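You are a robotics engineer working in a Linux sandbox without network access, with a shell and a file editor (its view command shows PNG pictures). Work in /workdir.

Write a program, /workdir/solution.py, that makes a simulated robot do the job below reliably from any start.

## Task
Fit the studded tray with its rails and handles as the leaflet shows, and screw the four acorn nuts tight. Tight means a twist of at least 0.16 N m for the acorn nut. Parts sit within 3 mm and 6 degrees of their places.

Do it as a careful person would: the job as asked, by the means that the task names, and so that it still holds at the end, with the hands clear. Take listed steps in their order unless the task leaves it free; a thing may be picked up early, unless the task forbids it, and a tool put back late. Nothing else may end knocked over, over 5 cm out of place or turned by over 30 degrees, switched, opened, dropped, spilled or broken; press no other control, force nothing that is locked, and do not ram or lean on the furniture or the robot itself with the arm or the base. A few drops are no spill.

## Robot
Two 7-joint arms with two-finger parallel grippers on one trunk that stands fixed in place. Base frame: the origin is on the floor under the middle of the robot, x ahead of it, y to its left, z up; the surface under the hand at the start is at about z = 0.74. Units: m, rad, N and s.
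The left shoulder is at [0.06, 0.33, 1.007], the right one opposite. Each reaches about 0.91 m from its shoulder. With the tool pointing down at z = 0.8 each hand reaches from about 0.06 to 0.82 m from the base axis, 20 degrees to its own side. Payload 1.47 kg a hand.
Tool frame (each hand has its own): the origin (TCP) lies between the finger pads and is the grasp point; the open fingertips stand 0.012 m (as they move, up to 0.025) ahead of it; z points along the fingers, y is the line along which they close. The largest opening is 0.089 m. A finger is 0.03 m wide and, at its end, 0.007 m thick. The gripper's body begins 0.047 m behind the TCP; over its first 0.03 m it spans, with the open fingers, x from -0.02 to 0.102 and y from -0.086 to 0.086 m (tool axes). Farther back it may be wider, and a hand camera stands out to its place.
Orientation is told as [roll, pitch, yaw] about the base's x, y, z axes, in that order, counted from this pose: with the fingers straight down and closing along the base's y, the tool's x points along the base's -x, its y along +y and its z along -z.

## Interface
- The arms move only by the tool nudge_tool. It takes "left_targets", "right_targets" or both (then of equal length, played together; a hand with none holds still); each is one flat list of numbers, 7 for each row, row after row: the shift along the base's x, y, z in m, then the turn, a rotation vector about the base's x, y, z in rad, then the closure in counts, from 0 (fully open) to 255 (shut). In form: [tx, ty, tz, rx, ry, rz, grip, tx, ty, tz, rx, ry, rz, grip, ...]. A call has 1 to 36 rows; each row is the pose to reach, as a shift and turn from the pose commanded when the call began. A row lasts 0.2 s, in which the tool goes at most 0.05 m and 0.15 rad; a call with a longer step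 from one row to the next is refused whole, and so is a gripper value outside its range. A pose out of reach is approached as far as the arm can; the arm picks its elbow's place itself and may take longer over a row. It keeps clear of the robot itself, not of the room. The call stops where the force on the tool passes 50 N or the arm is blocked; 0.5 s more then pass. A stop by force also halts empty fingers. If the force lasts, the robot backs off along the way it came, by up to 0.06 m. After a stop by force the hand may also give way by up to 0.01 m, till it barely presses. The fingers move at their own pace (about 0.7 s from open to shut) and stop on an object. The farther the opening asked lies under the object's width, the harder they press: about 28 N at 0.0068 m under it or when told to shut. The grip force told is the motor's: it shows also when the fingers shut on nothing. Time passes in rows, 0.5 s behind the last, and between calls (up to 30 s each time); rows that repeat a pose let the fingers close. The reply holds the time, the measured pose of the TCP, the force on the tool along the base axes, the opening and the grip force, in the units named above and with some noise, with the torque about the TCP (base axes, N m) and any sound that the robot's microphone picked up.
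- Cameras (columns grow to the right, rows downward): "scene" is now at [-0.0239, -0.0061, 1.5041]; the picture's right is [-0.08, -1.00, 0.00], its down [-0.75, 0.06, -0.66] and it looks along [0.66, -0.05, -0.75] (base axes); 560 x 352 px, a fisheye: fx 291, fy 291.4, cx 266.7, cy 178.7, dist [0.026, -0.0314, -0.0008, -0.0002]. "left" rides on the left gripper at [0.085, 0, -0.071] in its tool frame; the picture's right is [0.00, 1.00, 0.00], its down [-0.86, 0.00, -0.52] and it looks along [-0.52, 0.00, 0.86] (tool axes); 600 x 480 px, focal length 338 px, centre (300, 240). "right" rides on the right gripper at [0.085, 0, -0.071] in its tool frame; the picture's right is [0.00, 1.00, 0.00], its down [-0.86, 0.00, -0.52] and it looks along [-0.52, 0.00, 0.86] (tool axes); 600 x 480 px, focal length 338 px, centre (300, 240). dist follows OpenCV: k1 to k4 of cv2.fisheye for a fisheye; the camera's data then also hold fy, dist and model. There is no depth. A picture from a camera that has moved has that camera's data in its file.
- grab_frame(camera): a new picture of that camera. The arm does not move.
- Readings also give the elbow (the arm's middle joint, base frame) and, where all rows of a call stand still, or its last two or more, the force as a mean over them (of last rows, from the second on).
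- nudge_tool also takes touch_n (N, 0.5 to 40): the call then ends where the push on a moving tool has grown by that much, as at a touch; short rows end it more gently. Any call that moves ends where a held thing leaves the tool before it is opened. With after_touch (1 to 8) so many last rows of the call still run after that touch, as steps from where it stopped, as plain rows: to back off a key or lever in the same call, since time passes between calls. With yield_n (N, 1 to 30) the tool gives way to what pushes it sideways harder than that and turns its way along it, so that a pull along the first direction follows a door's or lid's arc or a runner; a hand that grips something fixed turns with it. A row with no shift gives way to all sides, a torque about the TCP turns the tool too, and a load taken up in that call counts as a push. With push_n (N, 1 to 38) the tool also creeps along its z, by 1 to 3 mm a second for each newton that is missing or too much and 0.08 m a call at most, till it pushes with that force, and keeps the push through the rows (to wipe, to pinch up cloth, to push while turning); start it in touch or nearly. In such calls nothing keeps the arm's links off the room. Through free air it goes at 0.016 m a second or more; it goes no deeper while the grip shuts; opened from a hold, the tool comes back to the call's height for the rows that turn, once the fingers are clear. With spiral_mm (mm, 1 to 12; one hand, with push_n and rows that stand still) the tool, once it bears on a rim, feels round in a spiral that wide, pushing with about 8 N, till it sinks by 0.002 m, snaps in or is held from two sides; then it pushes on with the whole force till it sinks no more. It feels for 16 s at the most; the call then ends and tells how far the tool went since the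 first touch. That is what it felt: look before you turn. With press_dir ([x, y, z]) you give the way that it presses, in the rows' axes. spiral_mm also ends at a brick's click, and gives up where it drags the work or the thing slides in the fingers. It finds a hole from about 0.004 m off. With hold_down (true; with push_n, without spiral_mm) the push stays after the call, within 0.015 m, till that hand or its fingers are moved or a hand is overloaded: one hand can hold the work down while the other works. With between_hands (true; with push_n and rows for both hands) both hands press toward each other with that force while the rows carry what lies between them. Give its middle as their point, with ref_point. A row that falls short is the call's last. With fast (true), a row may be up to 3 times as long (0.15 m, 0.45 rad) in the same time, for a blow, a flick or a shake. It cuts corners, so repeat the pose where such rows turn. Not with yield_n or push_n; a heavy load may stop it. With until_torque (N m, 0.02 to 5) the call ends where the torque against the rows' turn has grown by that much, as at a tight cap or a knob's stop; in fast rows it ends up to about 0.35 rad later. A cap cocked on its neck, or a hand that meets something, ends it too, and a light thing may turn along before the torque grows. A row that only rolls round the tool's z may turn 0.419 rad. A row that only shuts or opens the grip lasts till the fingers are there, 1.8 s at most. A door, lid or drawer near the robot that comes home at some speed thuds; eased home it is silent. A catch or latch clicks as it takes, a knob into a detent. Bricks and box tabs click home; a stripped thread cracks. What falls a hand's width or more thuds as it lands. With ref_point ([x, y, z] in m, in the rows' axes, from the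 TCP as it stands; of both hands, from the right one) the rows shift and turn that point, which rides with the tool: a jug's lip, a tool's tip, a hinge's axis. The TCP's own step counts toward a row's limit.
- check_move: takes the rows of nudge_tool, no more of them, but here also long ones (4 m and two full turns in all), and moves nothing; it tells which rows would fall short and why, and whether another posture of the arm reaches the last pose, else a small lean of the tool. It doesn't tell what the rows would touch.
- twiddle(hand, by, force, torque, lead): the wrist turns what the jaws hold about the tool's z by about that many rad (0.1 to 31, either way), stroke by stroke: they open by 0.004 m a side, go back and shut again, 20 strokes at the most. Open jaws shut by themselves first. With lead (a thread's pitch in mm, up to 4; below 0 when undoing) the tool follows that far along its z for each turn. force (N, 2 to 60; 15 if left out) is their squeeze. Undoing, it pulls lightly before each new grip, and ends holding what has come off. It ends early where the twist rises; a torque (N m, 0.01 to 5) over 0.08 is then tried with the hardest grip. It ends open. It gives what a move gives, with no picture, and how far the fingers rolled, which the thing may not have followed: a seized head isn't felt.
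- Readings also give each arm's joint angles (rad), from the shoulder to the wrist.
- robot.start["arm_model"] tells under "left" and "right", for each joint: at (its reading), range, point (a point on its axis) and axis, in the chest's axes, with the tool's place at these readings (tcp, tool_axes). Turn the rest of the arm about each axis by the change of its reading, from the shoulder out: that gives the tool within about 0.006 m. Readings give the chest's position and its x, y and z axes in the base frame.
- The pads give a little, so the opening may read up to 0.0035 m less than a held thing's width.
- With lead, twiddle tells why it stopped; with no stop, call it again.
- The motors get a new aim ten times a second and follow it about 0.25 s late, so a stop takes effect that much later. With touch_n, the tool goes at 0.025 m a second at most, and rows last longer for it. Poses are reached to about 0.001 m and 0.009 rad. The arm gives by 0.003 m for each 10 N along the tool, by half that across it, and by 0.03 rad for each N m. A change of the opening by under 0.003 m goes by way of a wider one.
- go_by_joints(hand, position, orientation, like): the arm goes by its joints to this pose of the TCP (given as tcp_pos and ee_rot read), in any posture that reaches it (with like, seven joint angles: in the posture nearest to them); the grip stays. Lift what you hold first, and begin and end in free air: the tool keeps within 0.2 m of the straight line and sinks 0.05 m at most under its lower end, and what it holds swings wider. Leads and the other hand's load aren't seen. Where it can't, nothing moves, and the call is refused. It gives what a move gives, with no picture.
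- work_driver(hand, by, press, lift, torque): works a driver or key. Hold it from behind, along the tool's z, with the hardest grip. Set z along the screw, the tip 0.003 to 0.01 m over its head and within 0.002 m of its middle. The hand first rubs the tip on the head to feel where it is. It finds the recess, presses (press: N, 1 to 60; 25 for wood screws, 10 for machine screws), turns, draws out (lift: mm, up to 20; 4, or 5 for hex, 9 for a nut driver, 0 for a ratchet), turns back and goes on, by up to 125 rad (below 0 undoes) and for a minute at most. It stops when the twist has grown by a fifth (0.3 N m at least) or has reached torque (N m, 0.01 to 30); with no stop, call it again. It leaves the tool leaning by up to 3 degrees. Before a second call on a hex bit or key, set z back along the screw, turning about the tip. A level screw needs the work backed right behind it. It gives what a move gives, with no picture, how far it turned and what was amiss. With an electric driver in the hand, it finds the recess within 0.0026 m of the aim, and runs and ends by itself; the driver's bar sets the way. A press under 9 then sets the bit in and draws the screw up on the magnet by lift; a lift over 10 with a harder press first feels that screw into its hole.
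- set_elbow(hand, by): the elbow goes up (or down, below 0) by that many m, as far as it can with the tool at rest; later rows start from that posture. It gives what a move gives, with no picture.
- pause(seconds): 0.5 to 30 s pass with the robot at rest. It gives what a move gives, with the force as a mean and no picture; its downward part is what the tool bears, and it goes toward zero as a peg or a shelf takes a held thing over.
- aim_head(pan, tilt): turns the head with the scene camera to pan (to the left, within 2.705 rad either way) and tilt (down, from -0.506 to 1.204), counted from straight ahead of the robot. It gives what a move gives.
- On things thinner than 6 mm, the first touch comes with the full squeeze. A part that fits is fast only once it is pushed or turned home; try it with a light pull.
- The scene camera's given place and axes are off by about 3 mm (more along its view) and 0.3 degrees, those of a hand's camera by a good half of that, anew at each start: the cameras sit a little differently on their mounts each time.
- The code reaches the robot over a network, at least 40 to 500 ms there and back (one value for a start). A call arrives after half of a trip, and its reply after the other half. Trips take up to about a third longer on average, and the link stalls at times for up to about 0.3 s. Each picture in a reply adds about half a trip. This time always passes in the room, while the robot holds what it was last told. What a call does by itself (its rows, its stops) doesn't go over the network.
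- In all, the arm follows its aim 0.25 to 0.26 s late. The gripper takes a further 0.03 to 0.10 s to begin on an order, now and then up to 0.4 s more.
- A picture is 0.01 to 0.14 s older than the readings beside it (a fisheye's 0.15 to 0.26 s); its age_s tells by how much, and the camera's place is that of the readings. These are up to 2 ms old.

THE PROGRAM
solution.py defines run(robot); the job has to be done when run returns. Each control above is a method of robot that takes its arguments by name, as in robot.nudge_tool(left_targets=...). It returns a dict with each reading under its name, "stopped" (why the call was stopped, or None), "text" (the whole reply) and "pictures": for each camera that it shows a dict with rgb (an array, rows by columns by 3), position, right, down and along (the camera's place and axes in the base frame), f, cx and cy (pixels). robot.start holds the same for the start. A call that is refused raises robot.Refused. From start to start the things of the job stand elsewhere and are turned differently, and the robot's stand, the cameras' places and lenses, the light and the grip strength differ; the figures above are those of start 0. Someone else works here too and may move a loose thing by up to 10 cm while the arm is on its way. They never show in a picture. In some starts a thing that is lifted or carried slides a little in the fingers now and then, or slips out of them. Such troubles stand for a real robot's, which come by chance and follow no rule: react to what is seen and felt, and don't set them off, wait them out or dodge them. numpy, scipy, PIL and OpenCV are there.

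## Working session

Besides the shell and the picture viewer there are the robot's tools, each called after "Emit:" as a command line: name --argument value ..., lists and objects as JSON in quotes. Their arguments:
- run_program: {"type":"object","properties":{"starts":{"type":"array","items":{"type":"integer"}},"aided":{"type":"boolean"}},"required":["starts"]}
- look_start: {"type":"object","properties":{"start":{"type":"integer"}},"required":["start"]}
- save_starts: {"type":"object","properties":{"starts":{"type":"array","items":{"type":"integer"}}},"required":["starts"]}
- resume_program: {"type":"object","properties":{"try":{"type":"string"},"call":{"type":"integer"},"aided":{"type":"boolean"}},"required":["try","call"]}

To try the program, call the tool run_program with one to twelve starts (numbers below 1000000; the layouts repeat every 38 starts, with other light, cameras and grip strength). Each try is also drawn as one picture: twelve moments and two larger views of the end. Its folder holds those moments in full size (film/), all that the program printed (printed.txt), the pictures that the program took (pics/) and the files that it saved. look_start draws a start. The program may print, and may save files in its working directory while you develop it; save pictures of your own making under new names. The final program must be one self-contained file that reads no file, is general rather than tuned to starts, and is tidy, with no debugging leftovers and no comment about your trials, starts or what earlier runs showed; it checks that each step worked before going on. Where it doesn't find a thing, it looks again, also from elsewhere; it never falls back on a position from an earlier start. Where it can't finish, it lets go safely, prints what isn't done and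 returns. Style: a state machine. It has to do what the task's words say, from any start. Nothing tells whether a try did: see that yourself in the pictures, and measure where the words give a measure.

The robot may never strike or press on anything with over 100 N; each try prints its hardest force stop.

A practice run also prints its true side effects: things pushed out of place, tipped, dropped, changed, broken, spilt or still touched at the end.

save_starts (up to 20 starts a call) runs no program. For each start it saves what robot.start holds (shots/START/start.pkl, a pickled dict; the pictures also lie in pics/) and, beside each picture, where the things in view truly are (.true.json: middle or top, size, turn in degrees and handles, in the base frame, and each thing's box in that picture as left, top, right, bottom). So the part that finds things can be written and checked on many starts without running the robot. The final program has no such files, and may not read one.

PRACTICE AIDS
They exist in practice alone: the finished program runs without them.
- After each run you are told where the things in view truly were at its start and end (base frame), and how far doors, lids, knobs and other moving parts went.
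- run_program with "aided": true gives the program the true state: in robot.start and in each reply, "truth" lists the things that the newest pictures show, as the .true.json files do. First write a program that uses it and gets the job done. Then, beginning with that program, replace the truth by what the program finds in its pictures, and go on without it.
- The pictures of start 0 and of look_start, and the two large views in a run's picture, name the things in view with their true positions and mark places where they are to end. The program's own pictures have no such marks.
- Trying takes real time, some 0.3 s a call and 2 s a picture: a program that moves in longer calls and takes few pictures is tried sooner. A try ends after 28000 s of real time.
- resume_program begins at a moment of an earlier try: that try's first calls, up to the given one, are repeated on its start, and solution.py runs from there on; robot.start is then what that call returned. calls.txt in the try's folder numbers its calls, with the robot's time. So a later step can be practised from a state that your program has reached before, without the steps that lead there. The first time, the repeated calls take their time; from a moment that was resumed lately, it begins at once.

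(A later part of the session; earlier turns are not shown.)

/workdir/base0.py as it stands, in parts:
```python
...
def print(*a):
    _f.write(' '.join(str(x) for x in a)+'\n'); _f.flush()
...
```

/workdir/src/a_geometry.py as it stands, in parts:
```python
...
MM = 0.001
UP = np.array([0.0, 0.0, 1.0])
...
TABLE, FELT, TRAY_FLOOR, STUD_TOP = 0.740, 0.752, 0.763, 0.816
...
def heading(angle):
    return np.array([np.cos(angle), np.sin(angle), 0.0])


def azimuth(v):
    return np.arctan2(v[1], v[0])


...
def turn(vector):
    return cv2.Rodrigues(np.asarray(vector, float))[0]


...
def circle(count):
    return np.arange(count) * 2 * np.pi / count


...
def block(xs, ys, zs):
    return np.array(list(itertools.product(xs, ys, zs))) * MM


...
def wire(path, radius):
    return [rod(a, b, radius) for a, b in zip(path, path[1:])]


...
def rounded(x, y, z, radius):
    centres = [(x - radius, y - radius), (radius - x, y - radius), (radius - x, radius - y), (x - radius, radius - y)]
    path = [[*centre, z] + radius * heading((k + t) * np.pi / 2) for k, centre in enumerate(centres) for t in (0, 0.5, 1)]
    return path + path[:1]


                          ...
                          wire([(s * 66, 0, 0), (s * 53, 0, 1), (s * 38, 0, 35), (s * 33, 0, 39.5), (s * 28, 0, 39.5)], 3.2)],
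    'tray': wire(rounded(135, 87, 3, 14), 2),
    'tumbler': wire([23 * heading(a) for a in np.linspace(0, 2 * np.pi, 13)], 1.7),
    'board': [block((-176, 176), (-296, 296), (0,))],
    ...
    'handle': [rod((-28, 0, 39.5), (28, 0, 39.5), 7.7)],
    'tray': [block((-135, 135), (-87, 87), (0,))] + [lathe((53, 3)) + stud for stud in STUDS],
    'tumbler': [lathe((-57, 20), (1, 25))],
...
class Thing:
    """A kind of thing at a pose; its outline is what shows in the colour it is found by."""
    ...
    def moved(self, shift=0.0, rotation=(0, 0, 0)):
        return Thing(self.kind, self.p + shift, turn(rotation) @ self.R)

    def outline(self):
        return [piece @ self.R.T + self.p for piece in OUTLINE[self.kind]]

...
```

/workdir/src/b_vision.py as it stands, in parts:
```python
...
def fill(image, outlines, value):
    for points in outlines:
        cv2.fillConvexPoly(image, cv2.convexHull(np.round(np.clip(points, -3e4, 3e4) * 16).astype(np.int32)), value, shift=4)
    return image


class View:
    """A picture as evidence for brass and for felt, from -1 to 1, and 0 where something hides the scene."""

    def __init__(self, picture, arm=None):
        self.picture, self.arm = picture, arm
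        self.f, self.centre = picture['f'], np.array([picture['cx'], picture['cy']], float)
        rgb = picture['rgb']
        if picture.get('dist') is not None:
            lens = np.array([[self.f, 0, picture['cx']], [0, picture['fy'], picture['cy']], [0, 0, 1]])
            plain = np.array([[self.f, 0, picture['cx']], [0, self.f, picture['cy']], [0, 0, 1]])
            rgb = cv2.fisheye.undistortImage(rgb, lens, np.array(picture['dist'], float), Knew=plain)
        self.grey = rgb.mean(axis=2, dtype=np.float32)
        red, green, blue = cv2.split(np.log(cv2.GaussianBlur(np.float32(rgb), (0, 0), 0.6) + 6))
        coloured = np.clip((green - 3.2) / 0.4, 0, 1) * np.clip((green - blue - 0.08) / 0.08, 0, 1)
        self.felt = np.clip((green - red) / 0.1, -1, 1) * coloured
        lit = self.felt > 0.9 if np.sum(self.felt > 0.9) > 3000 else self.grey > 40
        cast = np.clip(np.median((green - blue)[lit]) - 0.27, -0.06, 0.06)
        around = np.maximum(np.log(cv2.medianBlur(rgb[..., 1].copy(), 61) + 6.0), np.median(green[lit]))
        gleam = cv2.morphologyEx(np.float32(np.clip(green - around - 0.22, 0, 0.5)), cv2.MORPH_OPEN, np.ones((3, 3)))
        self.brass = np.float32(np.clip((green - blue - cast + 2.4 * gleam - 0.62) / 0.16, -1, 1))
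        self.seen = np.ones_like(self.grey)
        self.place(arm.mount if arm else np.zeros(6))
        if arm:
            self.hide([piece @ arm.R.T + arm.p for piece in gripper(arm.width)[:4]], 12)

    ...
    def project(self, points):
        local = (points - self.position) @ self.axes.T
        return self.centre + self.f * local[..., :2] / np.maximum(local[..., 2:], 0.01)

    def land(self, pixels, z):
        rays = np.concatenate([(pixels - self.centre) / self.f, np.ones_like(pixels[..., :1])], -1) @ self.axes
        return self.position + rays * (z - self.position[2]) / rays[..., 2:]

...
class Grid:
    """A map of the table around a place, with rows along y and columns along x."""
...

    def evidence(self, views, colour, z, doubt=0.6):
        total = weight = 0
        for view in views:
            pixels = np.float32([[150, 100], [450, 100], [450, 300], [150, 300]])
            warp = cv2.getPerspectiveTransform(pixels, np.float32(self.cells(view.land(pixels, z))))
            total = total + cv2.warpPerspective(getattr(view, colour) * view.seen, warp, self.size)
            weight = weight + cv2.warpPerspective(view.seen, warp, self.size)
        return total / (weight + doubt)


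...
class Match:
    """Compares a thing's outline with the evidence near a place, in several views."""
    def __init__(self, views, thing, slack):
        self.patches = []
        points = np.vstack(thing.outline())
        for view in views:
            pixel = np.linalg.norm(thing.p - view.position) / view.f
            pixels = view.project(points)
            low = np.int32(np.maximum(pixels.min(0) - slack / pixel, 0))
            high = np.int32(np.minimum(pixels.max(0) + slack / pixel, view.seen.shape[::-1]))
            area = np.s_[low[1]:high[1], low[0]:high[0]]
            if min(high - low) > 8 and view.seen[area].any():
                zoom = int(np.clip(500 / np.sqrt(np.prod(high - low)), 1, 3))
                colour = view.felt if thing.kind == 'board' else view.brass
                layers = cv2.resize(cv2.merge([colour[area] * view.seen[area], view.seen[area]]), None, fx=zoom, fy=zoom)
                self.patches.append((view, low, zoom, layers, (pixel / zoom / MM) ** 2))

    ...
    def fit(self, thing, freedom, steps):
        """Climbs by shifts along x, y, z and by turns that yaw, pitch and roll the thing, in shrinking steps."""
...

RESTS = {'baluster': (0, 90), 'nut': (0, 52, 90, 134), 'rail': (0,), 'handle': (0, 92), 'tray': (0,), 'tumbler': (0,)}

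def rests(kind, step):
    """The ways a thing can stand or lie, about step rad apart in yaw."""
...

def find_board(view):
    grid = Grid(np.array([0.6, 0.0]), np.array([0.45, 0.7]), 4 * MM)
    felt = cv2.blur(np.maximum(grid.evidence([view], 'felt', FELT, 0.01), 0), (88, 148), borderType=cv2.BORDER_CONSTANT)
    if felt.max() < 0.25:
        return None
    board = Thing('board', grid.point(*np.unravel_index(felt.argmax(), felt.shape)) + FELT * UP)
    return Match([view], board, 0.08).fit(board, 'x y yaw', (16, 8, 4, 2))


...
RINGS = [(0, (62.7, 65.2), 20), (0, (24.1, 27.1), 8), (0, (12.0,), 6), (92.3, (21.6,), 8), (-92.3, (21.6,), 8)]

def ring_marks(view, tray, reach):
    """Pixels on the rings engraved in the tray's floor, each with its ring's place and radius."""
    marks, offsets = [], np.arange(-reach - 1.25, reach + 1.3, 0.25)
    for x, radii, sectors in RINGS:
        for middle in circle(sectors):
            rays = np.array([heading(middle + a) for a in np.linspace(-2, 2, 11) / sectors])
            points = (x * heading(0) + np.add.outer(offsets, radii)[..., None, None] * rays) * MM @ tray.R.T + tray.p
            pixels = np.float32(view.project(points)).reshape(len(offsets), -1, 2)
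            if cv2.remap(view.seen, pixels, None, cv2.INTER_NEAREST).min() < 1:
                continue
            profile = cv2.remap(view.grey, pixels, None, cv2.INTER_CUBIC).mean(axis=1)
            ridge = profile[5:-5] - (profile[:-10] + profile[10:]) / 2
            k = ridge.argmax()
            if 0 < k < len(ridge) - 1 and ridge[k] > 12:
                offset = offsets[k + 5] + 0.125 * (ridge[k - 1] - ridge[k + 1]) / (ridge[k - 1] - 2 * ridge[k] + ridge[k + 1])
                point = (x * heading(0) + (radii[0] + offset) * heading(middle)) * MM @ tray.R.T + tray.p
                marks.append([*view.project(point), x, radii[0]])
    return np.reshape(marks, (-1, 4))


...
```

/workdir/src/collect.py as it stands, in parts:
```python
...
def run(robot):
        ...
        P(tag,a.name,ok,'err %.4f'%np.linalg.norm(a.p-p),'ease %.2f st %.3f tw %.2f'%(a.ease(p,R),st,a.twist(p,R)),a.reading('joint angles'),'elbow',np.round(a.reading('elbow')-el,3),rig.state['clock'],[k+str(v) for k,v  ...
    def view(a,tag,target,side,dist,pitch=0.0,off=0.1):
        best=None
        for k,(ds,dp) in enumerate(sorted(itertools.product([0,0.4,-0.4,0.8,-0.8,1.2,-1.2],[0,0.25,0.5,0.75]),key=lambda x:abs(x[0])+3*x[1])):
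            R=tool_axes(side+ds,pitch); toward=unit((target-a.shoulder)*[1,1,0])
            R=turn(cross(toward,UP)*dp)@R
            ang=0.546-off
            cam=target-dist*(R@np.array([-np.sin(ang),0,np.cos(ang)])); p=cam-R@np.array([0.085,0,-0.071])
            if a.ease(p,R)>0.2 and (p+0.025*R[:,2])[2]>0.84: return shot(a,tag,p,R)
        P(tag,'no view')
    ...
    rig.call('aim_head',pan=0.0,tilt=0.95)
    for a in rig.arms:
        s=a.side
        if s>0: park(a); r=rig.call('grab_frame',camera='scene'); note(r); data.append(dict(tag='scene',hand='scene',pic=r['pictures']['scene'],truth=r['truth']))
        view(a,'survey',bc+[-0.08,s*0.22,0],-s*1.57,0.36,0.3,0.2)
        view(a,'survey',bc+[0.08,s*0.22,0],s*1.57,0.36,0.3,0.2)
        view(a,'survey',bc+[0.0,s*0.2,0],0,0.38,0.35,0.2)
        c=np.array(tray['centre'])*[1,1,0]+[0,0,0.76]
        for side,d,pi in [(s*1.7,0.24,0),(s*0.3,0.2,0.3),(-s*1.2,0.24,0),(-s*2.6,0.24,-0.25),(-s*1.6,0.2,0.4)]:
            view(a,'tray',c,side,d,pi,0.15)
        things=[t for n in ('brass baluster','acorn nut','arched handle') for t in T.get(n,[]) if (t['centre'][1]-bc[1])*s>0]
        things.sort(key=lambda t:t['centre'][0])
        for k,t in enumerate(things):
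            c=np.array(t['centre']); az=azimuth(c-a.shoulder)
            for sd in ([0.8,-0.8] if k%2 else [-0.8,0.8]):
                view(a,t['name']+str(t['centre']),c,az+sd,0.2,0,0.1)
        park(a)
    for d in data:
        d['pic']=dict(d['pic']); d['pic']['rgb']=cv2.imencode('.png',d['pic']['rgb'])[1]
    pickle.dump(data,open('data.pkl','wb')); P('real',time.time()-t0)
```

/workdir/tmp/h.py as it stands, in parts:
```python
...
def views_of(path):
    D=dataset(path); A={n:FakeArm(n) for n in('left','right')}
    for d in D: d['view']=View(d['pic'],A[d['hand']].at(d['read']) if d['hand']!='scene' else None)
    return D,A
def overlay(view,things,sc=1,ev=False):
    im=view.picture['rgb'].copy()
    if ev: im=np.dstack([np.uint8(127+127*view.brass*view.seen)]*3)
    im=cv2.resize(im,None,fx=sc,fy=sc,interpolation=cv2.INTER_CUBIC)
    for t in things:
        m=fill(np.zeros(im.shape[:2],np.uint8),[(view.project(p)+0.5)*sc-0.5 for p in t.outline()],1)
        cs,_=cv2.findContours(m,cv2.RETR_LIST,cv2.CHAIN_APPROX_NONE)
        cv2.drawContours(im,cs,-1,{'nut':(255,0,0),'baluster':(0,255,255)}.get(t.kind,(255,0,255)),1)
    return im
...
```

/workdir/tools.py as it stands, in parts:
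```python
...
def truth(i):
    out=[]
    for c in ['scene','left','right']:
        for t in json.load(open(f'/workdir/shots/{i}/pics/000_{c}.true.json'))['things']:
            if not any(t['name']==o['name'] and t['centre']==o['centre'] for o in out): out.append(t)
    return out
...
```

View /workdir/tmp/a.png

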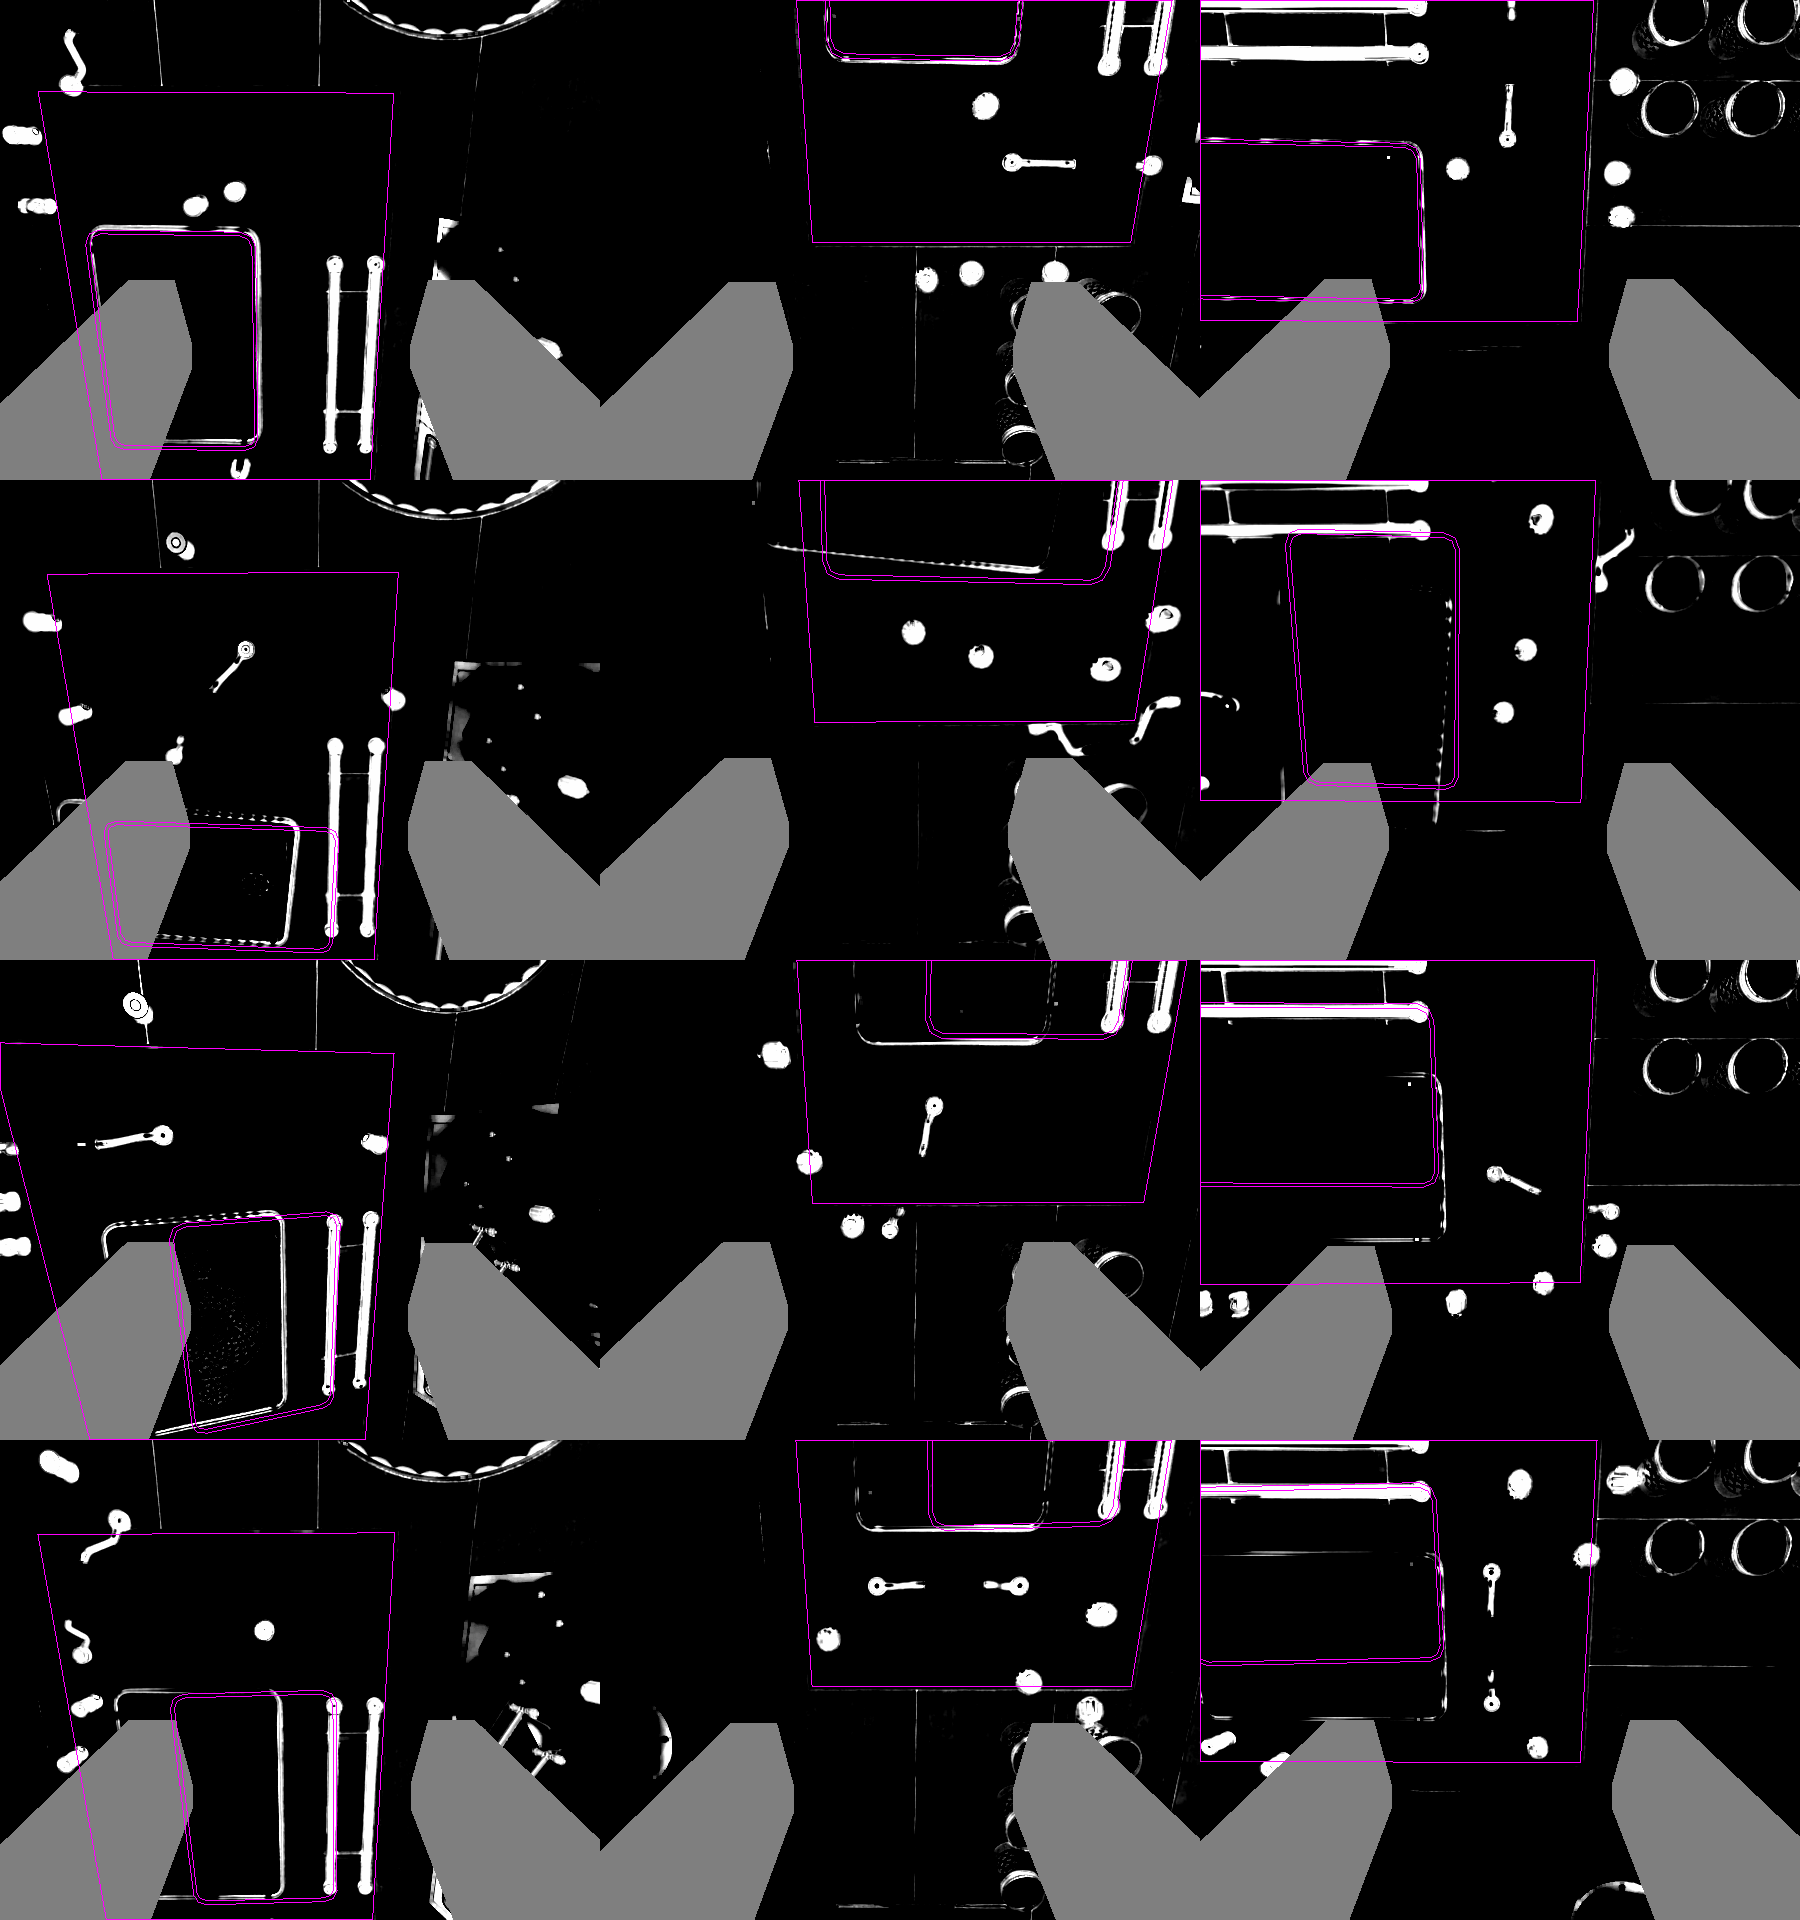

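```bash
cd /workdir && python - <<'E'
s=open('src/b_vision.py').read()
a=s.index("        coloured = np.clip"); b=s.index("        self.seen = np.ones_like")
s=s[:a]+"""        felt = ramp(green - red, 0, 0.1) * ramp(green - blue, 0.1, 0.18) * ramp(green, 3.3, 3.7)
        wood = ramp(red - green, 0, 0.1) * ramp(green - blue, 0.22, 0.3) * ramp(green, 3.3, 3.7)
        lit = felt > 0.9 if np.sum(felt > 0.9) > 3000 else self.grey >= np.median(self.grey)
        cast = np.clip(np.median((green - blue)[lit]) - 0.27, -0.06, 0.06)
        around = np.maximum(np.log(cv2.medianBlur(rgb[..., 1].copy(), 61) + 6.0), np.median(green[lit]))
        gleam = cv2.morphologyEx(ramp(green - around, 0.22, 0.72), cv2.MORPH_OPEN, np.ones((3, 3)))
        brass = 2 * ramp(green - blue - cast + 1.2 * gleam, 0.46, 0.78) - 1
        self.layers = {'board': felt - wood, 'tray': 1 - 2 * (felt + wood), 'brass': brass, 'grey': self.grey}
"""+s[b:]
s=s.replace("class View:\n    \"\"\"A picture as evidence for brass and for felt, from -1 to 1, and 0 where something hides the scene.\"\"\"","def ramp(image, low, high):\n    return np.float32(np.clip((image - low) / (high - low), 0, 1))\n\n\nclass View:\n    \"\"\"A picture as layers of evidence from -1 to 1, with a mask of what the gripper leaves in sight.\"\"\"")
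s=s.replace("def evidence(self, views, colour, z, doubt=0.6):","def evidence(self, views, layer, z, doubt=0.6):").replace("getattr(view, colour) * view.seen","view.layers[layer] * view.seen")
s=s.replace("colour = view.felt if thing.kind == 'board' else view.brass","colour = view.layers.get(thing.kind, view.layers['brass'])")
a=s.index("def find_board(view)"); b=s.index("RINGS = ")
s=s[:a]+'''def find_slab(views, grid, kind, z):
    """Finds the board or the tray as the rectangle that holds the most of its colour."""
    evidence, best = grid.evidence(views, kind, z, 0.3), None
    for R in rests(kind, 0.06):
        slab = Thing(kind, z * UP, R)
        half = int(np.abs(slab.outline()[0][:, :2]).max() / grid.cell) + 1
        kernel = fill(np.zeros((2 * half + 1,) * 2, np.float32), [slab.outline()[0][:, :2] / grid.cell + half], 1)
        scores = cv2.filter2D(evidence, -1, kernel / kernel.sum(), borderType=cv2.BORDER_CONSTANT)
        slab = slab.moved(grid.point(*np.unravel_index(scores.argmax(), scores.shape)))
        slab.score = scores.max()
        best = slab if best is None or slab.score > best.score else best
    return Match(views, best, 0.03).fit(best, 'x y yaw', (4, 2, 1))


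'''+s[b:]
s=s.replace("'tray': (0,), 'tumbler': (0,)}","'tray': (0,), 'board': (0,),\n         'tumbler': (0,)}")
a=s.index("def ring_marks(")
s=s[:a]+'''def centre_on_rings(view, tray, reach):
    grid = Grid(tray.p, np.full(2, 0.07 + reach), 0.5 * MM)
    floor = grid.evidence([view], 'grey', TRAY_FLOOR, 0.01)
    lines = np.minimum(cv2.morphologyEx(floor, cv2.MORPH_TOPHAT, np.ones((7, 7))), 60)
    radius = np.hypot(*np.mgrid[-138:139, -138:139]) / 2
    kernel = sum(np.exp(-((radius - r) / 0.9) ** 2) / np.sqrt(r) for x, radii, _ in RINGS if not x for r in radii)
    scores = cv2.filter2D(lines, -1, kernel - cv2.GaussianBlur(kernel, (0, 0), 4))[140:-140, 140:-140]
    place = grid.point(*np.add(np.unravel_index(scores.argmax(), scores.shape), 140))
    return Thing('tray', place + TRAY_FLOOR * UP, tray.R)


def ring_marks(view, tray, reach):
    """Pixels on the rings engraved in the tray's floor, each with its ring's place and radius."""
    marks = []
    for x, radii, sectors in RINGS:
        span = 1.25 + (reach if x else 1.5)
        offsets = np.arange(-span, span + 0.1, 0.25)
        for middle in circle(sectors):
            rays = np.array([heading(middle + a) for a in np.linspace(-2, 2, 11) / sectors])
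            points = (x * heading(0) + np.add.outer(offsets, radii)[..., None, None] * rays) * MM @ tray.R.T + tray.p
            pixels = np.float32(view.project(points)).reshape(len(offsets), -1, 2)
            if cv2.remap(view.seen, pixels, None, cv2.INTER_NEAREST).min() < 1:
                continue
            profile = cv2.remap(view.grey, pixels, None, cv2.INTER_CUBIC).mean(axis=1)
            ridge = profile[5:-5] - (profile[:-10] + profile[10:]) / 2
            k = ridge.argmax()
            if 0 < k < len(ridge) - 1 and ridge[k] > 12:
                before, peak, after = ridge[k - 1:k + 2]
                offset = offsets[k + 5] + 0.125 * (before - after) / (before - 2 * peak + after)
                point = (x * heading(0) + (radii[0] + offset) * heading(middle)) * MM @ tray.R.T + tray.p
                marks.append([*view.project(point), x, radii[0]])
    return np.reshape(marks, (-1, 4))


def fit_rings(sightings, tray, arms=()):
    """Fits the tray's pose, and the camera mounts of the given arms, to pairs of a view and its ring marks.

    The tray's score counts the marks that agree, its cover those of them on the rosettes, which give its yaw.
    """
    spread = np.repeat([2 * MM, 0.003], 3)

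    def posed(values):
        for arm, mount in zip(arms, values[3:].reshape(-1, 6)):
            arm.mount = mount * spread
        for view, _ in sightings:
            view.place(view.arm.mount)
        return tray.moved(np.append(values[:2], 0) * MM, UP * values[2] * 0.01)

    def misses(values):
        pose, errors = posed(values), [0.01 * values[:3], 0.08 * values[3:]]
        for view, marks in sightings:
            local = pose.local(view.land(marks[:, :2], TRAY_FLOOR)) / MM
            errors.append(np.hypot(local[:, 0] - marks[:, 2], local[:, 1]) - marks[:, 3])
        return np.concatenate(errors)

    values = np.concatenate([np.zeros(3)] + [arm.mount / spread for arm in arms])
    for scale in (1.0, 0.3):
        values = least_squares(misses, values, loss='cauchy', f_scale=scale).x
    agree = np.abs(misses(values)[len(values):]) < 0.4
    result = posed(values)
    result.score, result.cover = agree.sum(), np.count_nonzero(np.vstack([marks for _, marks in sightings])[agree, 2])
    return result


def sight_tray(view, tray, reach=0.012):
    """The tray as this one view shows it, with the ring marks."""
    tray = centre_on_rings(view, tray, reach)
    for span in (4.0, 1.5):
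        marks = ring_marks(view, tray, span)
        tray = fit_rings([(view, marks)], tray)
    return tray, marks
'''
open('src/b_vision.py','w').write(s)
s=open('src/a_geometry.py').read()
s=s.replace("    'tray': wire(rounded(135, 87, 3, 14), 2),\n","    'tray': [block((-133, 133), (-85, 85), (0,))],\n")
s=s.replace("'tray': [block((-135, 135), (-87, 87), (0,))] +","'tray': wire(rounded(135, 87, 3, 14), 2.5) +")
open('src/a_geometry.py','w').write(s)
s=open('tmp/h.py').read().replace("view.brass*view.seen","view.layers[ev if isinstance(ev,str) else 'brass']*view.seen"); open('tmp/h.py','w').write(s)
E
cat > tmp/t1.py <<'E'
exec(open('/workdir/tmp/h.py').read())
ims=[]
for st in (1,8,22,31):
    D,A=views_of(f'runs/011_start{st}/data.pkl'); T=truth(st)
    t0=time.time(); b=find_slab([D[0]['view']],Grid(np.array([0.6,0]),np.array([0.45,0.7]),5*MM),'board',FELT); print(st,'board',b.p,np.degrees(azimuth(b.R[:,0])),b.cover,[t['centre'] for t in T if 'board' in t['name']],time.time()-t0)
    S=[d['view'] for d in D if d['tag']=='survey']; C=[d['view'] for d in D if d['tag']=='tray']
    grid=Grid(b.p,np.array([0.24,0.4]),4*MM)
    t0=time.time(); tr=find_slab(S,grid,'tray',TRAY_FLOOR); print(' tray',tr.p,np.degrees(azimuth(tr.R[:,0])),tr.cover,[(t['centre'],t['yaw']) for t in T if 'studded' in t['name']],time.time()-t0)
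    t0=time.time(); si=[(v,sight_tray(v,tr)[1]) for v in C]; tr=fit_rings(si,tr,list(A.values())); print(' rings',tr.p,np.degrees(azimuth(tr.R[:,0])),tr.score,sum(len(m) for _,m in si),time.time()-t0)
    for a in A.values(): print('  ',a.mount*1000)
    for v in C:
        t,m=sight_tray(v,tr.moved([0.006,-0.004,0],[0,0,0.02])); print('     ',(t.p-tr.p)[:2]*1000,'%.3f'%np.degrees(azimuth(t.R[:,0])-azimuth(tr.R[:,0])),t.score,t.cover,len(m))
    for d in D[1:]: d['view'].place(d['view'].arm.mount)
    b=Match(S,b,0.02).fit(b,'x y yaw',(4,2,1,0.5)); print(' board',b.p,np.degrees(azimuth(b.R[:,0])))
E
python tmp/t1.py
```

```text
1 board [0.577 0.084 0.752] 0.0 0.4093748965530443 [[0.565, 0.08, 0.75]] 0.355548620223999
 tray [0.51  0.101 0.763] 89.38457809330738 0.7951282459931145 [([0.509, 0.102, 0.784], 89.0)] 0.4425680637359619
 rings [0.508  0.1019 0.763 ] 89.07724682185187 293 392 1.2944045066833496
   [ -2.1171   5.3372   0.1415 -14.3987  -9.8645   0.5995]
   [ 1.2849 -0.5788 -3.202   3.9855 -1.1817  4.214 ]
      [ 0.6194 -0.3704] 0.064 39 7 47
      [ 0.2107 -0.0866] -0.009 42 9 45
      [ 0.6382 -0.0693] -0.042 36 7 41
      [0.986  0.0327] 0.381 41 15 50
      [-0.1642 -0.0532] -0.004 41 11 41
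      [-0.1146  0.0837] 0.018 43 10 43
      [-0.3932 -0.0493] -0.012 48 14 48
      [0.0246 0.0843] -0.011 50 16 50
      [-0.1533  0.0566] 0.039 46 14 46
 board [0.564  0.0805 0.752 ] 0.0
8 board [0.516 0.128 0.752] -0.276524032399046 0.3259898492973187 [[0.515, 0.13, 0.75]] 0.32169055938720703
 tray [0.45  0.085 0.763] 174.3077668903083 0.8009446337566812 [([0.449, 0.085, 0.784], -6.0)] 0.2675340175628662
 rings [0.4496 0.084  0.763 ] 173.79480820659288 308 408 1.0717823505401611
   [  5.6874   3.464    2.5422 -10.3626  22.8127  -2.2242]
   [ 1.1072  3.0139  1.2072 -5.39    2.6162 -8.4409]
      [-0.0276  0.4951] 0.092 39 10 50
      [-0.0509  0.176 ] -0.011 45 12 45
      [0.0553 1.4245] 0.072 30 11 39
      [0.1012 1.3642] -0.661 41 14 48
      [-0.016  -0.0582] -0.014 38 16 38
      [ 0.1069 -0.0693] 0.008 44 12 44
      [ 0.1163 -0.2752] -0.060 50 16 50
      [ 0.0255 -0.3015] 0.075 50 16 50
      [-0.1469  0.0486] -0.002 43 12 43
 board [0.516  0.1305 0.752 ] -0.276524032399046
22 board [ 0.669 -0.069  0.752] 2.4428495207410136e-18 0.3226810167656533 [[0.665, -0.07, 0.75]] 0.33066868782043457
 tray [ 0.636 -0.07   0.763] 90.0 0.8499843929568455 [([0.635, -0.07, 0.784], -90.0)] 0.2558131217956543
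 rings [ 0.6359 -0.0698  0.763 ] 89.74117567891017 327 401 0.881720781326294
   [ 2.1179 -1.5037  0.4745  7.9842  6.3658 -2.8976]
   [-0.3132  1.1571  0.9171 -0.3054  0.4355 -5.7777]
      [-0.2751  0.2064] -0.061 47 13 47
      [-0.1002  0.0651] 0.116 42 9 42
      [-0.7085  0.3948] 0.018 44 13 44
      [-0.8675  1.1503] -0.079 50 16 50
      [0.0622 0.0161] 0.019 35 10 35
      [ 0.2454 -0.2389] 0.016 41 9 41
      [0.1512 0.009 ] -0.007 48 14 48
      [ 0.0844 -0.2117] -0.041 50 16 50
      [ 0.0343 -0.1085] -0.001 44 12 44
 board [ 0.6655 -0.069   0.752 ] 2.4428495207410136e-18
31 board [0.476 0.033 0.752] 0.276524032399046 0.5206597129097145 [[0.465, 0.03, 0.75]] 0.3601500988006592
 tray [0.435 0.031 0.763] 90.0 0.8971047166684571 [([0.435, 0.03, 0.784], -90.0)] 0.37353944778442383
 rings [0.4341 0.0303 0.763 ] 90.30462064940431 246 352 0.9499812126159668
   [ -3.214    2.0314   0.9859  -9.0185 -20.2767  -0.9382]
   [-0.8078 -1.663   0.2163  4.1172 -3.0513  7.0469]
      [ 0.6302 -0.7688] 0.242 36 7 46
      [ 0.1643 -0.1607] -0.111 40 7 43
      [ 0.2694 -0.3162] 0.108 30 7 35
      [ 1.0206 -0.192 ] 0.332 43 15 50
      [-0.2086  0.1477] -0.014 37 11 37
      [-0.0917  0.0023] -0.005 41 8 41
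      [-0.3969  0.3521] -0.040 48 14 48
      [-0.0412  0.0638] 0.050 50 16 50
 board [0.464  0.0305 0.752 ] -2.4434282994567e-18
```

```bash
cd /workdir && cat > tmp/t2.py <<'E'
exec(open('/workdir/tmp/h.py').read())
for st in (1,8,22,31):
    D,A=views_of(f'runs/011_start{st}/data.pkl'); T=truth(st)
    t=[t for t in T if 'studded' in t['name']][0]; tr=Thing('tray',[*t['centre'][:2],TRAY_FLOOR],turn(UP*np.radians(t['yaw'])))
    for hand in A:
        C=[d for d in D if d['tag']=='tray' and d['hand']==hand]
        si=[(d['view'],sight_tray(d['view'],tr)[1]) for d in C]
        def miss(x,free):
            pose=tr.moved([x[0]*MM,x[1]*MM,0],[0,0,x[2]*MM]); e=[0.003*x]
            for v,m in si:
                v.place(x[3:9]*MM); v.f=337.5*(1+x[10]*MM*free[1]); px=m[:,:2]-v.centre
                px=v.centre+px*(1+x[11]*MM*free[2]*((px/337.5)**2).sum(1,keepdims=True))-x[12:14]*free[3]
                l=pose.local(v.land(px,TRAY_FLOOR+x[9]*MM*free[0]))/MM
                e.append(np.hypot(l[:,0]-m[:,2],l[:,1])-m[:,3])
            return np.concatenate(e)
        for free in [(0,0,0,0),(1,0,0,0),(1,1,0,0),(1,1,1,0),(1,1,1,1)]:
            r=least_squares(miss,np.zeros(14),args=(free,),loss='soft_l1',f_scale=0.2)
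            print(st,hand,free,'rms %.3f'%np.sqrt(np.mean(r.fun[14:]**2)),np.round(r.x,1))
        for v,_ in si: v.f=337.5
E
python tmp/t2.py
```

```text
1 left (0, 0, 0, 0) rms 0.123 [-0.3 -0.3  4.4 -0.   1.7 -0.2 -0.2 -1.9  5.5  0.   0.   0.   0.   0. ]
1 left (1, 0, 0, 0) rms 0.073 [-0.4 -0.4  2.1  0.1  1.8 -1.1  1.8 -1.   3.5  1.1  0.   0.   0.   0. ]
1 left (1, 1, 0, 0) rms 0.072 [-0.4 -0.4  1.8  0.2  1.8 -1.6  2.2 -0.9  3.3  1.1  2.5  0.   0.   0. ]
1 left (1, 1, 1, 0) rms 0.072 [-0.4 -0.4  1.9  0.1  1.8 -1.5  2.2 -0.9  3.4  1.1  1.9  1.5  0.   0. ]
1 left (1, 1, 1, 1) rms 0.057 [-0.4 -0.4  2.4  0.1  1.8 -0.2 -4.   0.5  3.9  1.1 -3.2 -1.8 -0.6 -2.1]
1 right (0, 0, 0, 0) rms 0.116 [-1.2 -0.1  4.2  1.2 -0.5 -3.2  3.3 -2.1  6.7  0.   0.   0.   0.   0. ]
1 right (1, 0, 0, 0) rms 0.104 [-1.2 -0.1  0.6  1.5 -0.7 -3.6  5.  -0.3  3.5  0.4  0.   0.   0.   0. ]
1 right (1, 1, 0, 0) rms 0.103 [-1.2 -0.1  0.8  1.5 -0.6 -3.2  4.9 -0.5  3.8  0.4 -1.4  0.   0.   0. ]
1 right (1, 1, 1, 0) rms 0.103 [-1.2 -0.1  0.9  1.4 -0.6 -3.4  4.8 -0.6  3.8  0.4 -0.9 -1.7  0.   0. ]
1 right (1, 1, 1, 1) rms 0.101 [-1.2 -0.1  0.7  1.4 -0.6 -3.2  4.1  1.7  3.8  0.4 -1.7  0.1 -0.9 -0.2]
8 left (0, 0, 0, 0) rms 0.188 [ 0.7  0.1  3.6  0.4  1.6  1.8 -3.3  0.7  0.6  0.   0.   0.   0.   0. ]
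8 left (1, 0, 0, 0) rms 0.187 [ 0.7  0.1  3.2  0.5  1.6  1.7 -2.9  1.   0.2  0.2  0.   0.   0.   0. ]
8 left (1, 1, 0, 0) rms 0.178 [  0.7   0.1  -0.6   0.8   1.6   4.1  -3.1   3.   -3.2   0.2 -11.5   0.    0.    0. ]
8 left (1, 1, 1, 0) rms 0.177 [  0.7   0.1  -0.5   0.8   1.5   4.3  -2.9   2.9  -3.1   0.2 -11.9   3.3   0.    0. ]
8 left (1, 1, 1, 1) rms 0.175 [  0.7   0.1  -0.7   0.8   1.5   4.8  -6.4   4.   -3.2   0.2 -14.    0.5  -0.5  -1.2]
8 right (0, 0, 0, 0) rms 0.148 [ 0.7 -1.1  2.   0.9  2.7  1.2 -4.2  0.9 -3.1  0.   0.   0.   0.   0. ]
8 right (1, 0, 0, 0) rms 0.101 [ 0.6 -1.1 -2.5  1.4  2.3  0.4 -0.8  3.5 -6.8  0.9  0.   0.   0.   0. ]
8 right (1, 1, 0, 0) rms 0.099 [ 0.6 -1.1 -1.9  1.3  2.4  1.1 -1.1  3.2 -6.3  0.8 -3.3  0.   0.   0. ]
8 right (1, 1, 1, 0) rms 0.099 [ 0.6 -1.1 -2.   1.4  2.4  1.1 -1.1  3.3 -6.4  0.8 -3.1 -0.7  0.   0. ]
8 right (1, 1, 1, 1) rms 0.099 [ 0.6 -1.1 -1.4  1.3  2.4  1.2 -1.9  4.  -5.9  0.8 -3.8 -1.5 -0.5 -0.3]
22 left (0, 0, 0, 0) rms 0.200 [ 0.4  0.7  4.2 -0.  -0.1  0.4  2.5 -1.9  2.4  0.   0.   0.   0.   0. ]
22 left (1, 0, 0, 0) rms 0.142 [-0.   0.8  7.9 -1.2  0.4 -1.1  4.1 -7.1  4.2  1.8  0.   0.   0.   0. ]
22 left (1, 1, 0, 0) rms 0.142 [-0.   0.8  7.6 -1.1  0.4 -1.5  4.2 -6.9  4.   1.8  1.7  0.   0.   0. ]
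22 left (1, 1, 1, 0) rms 0.141 [-0.   0.8  7.6 -1.1  0.3 -1.   4.5 -6.9  4.   1.8  0.2  4.7  0.   0. ]
22 left (1, 1, 1, 1) rms 0.117 [-0.   0.8  5.8 -0.9  0.4  0.4 -4.8 -2.2  3.   1.9 -6.2 -2.  -1.3 -3.2]
22 right (0, 0, 0, 0) rms 0.104 [ 1.1  0.1 -0.1 -0.5  1.2  0.9 -0.1 -1.2 -1.8  0.   0.   0.   0.   0. ]
22 right (1, 0, 0, 0) rms 0.100 [ 1.1  0.1 -2.3 -0.3  1.1  0.7  0.9  0.  -3.5  0.3  0.   0.   0.   0. ]
22 right (1, 1, 0, 0) rms 0.098 [ 1.1  0.1 -2.1 -0.4  1.1  1.5  0.3 -0.4 -3.4  0.2 -3.9  0.   0.   0. ]
22 right (1, 1, 1, 0) rms 0.098 [ 1.1  0.1 -2.1 -0.4  1.1  1.6  0.5 -0.3 -3.5  0.2 -4.1  1.1  0.   0. ]
22 right (1, 1, 1, 1) rms 0.087 [ 1.1  0.1 -1.4 -0.5  1.1  2.6 -8.1 -0.5 -2.9  0.3 -8.  -4.7 -0.2 -2.9]
31 left (0, 0, 0, 0) rms 0.141 [-0.2 -0.2  2.8  0.6 -0.3  0.2  0.3 -4.2 -0.   0.   0.   0.   0.   0. ]
31 left (1, 0, 0, 0) rms 0.063 [-0.4 -0.2 -0.4  1.  -0.3 -1.   3.2 -2.3 -2.5  1.4  0.   0.   0.   0. ]
31 left (1, 1, 0, 0) rms 0.062 [-0.4 -0.2 -0.6  1.  -0.3 -1.4  3.4 -2.3 -2.6  1.4  1.7  0.   0.   0. ]
31 left (1, 1, 1, 0) rms 0.062 [-0.4 -0.2 -0.6  0.9 -0.3 -1.6  3.4 -2.3 -2.7  1.4  2.4 -2.1  0.   0. ]
31 left (1, 1, 1, 1) rms 0.062 [-0.4 -0.2 -0.6  0.9 -0.3 -1.5  3.1 -2.1 -2.7  1.4  2.2 -2.3 -0.1 -0.1]
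31 right (0, 0, 0, 0) rms 0.137 [-1.1  0.5 10.1 -1.7 -1.1  0.2  1.8 -7.4 10.5  0.   0.   0.   0.   0. ]
31 right (1, 0, 0, 0) rms 0.095 [-1.2  0.6 12.1 -1.8 -0.9 -0.7  3.2 -8.1 12.2  1.   0.   0.   0.   0. ]
31 right (1, 1, 0, 0) rms 0.095 [-1.2  0.6 12.1 -1.8 -0.9 -0.8  3.3 -8.1 12.3  1.   0.6  0.   0.   0. ]
31 right (1, 1, 1, 0) rms 0.095 [-1.2  0.6 12.2 -1.8 -0.9 -1.   3.2 -8.2 12.3  1.   1.3 -1.6  0.   0. ]
31 right (1, 1, 1, 1) rms 0.091 [-1.2  0.6 11.8 -1.8 -0.9 -0.9  2.3 -5.5 12.1  1.1  0.9 -0.6 -0.9 -0.4]
```

```bash
cd /workdir && python - <<'E'
s=open('src/collect.py').read()
s=s.replace("def view(a,tag,target,side,dist,pitch=0.0,off=0.1):","def view(a,tag,target,side,dist,pitch=0.0,off=0.1,lat=0.0):")
s=s.replace("p=cam-R@np.array([0.085,0,-0.071])","p=cam-R@np.array([0.085,lat,-0.071])").replace(">0.84",">0.825")
a=s.index("        for side,d,pi in"); b=s.index("        things=[")
s=s[:a]+"""        for side,d,pi,lat in [(s*1.7,0.24,0,-0.08),(s*1.7,0.24,0,0.08),(s*0.3,0.22,0.4,0.07),(s*0.3,0.22,0.4,-0.07),(-s*0.6,0.22,0,0),(-s*1.6,0.24,0,-0.08),(-s*1.6,0.24,0,0.08),(-s*2.6,0.24,-0.25,0),(-s*1.6,0.2,0.6,0),(-s*0.6,0.3,0.3,0)]:
            view(a,'tray',c,side,d,pi,0.15,lat)
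"""+s[b:]
s=s.replace("if (t['centre'][1]-bc[1])*s>0]","if (t['centre'][1]-bc[1])*s>0 and t['tilt']>2]")
s=s.replace("([0.8,-0.8] if k%2 else [-0.8,0.8])","([1.2,0,-1.2] if k%2 else [-1.2,0,1.2])").replace("az+sd,0.2,0,0.1","az+sd,0.21,0,0.0")
s=s.replace("    pickle.dump(data","    data[0]['model']=robot.start['arm_model']\n    pickle.dump(data")
open('src/collect.py','w').write(s)
E
cat src/core.py src/collect.py > solution.py
```

```text
(no output)
```

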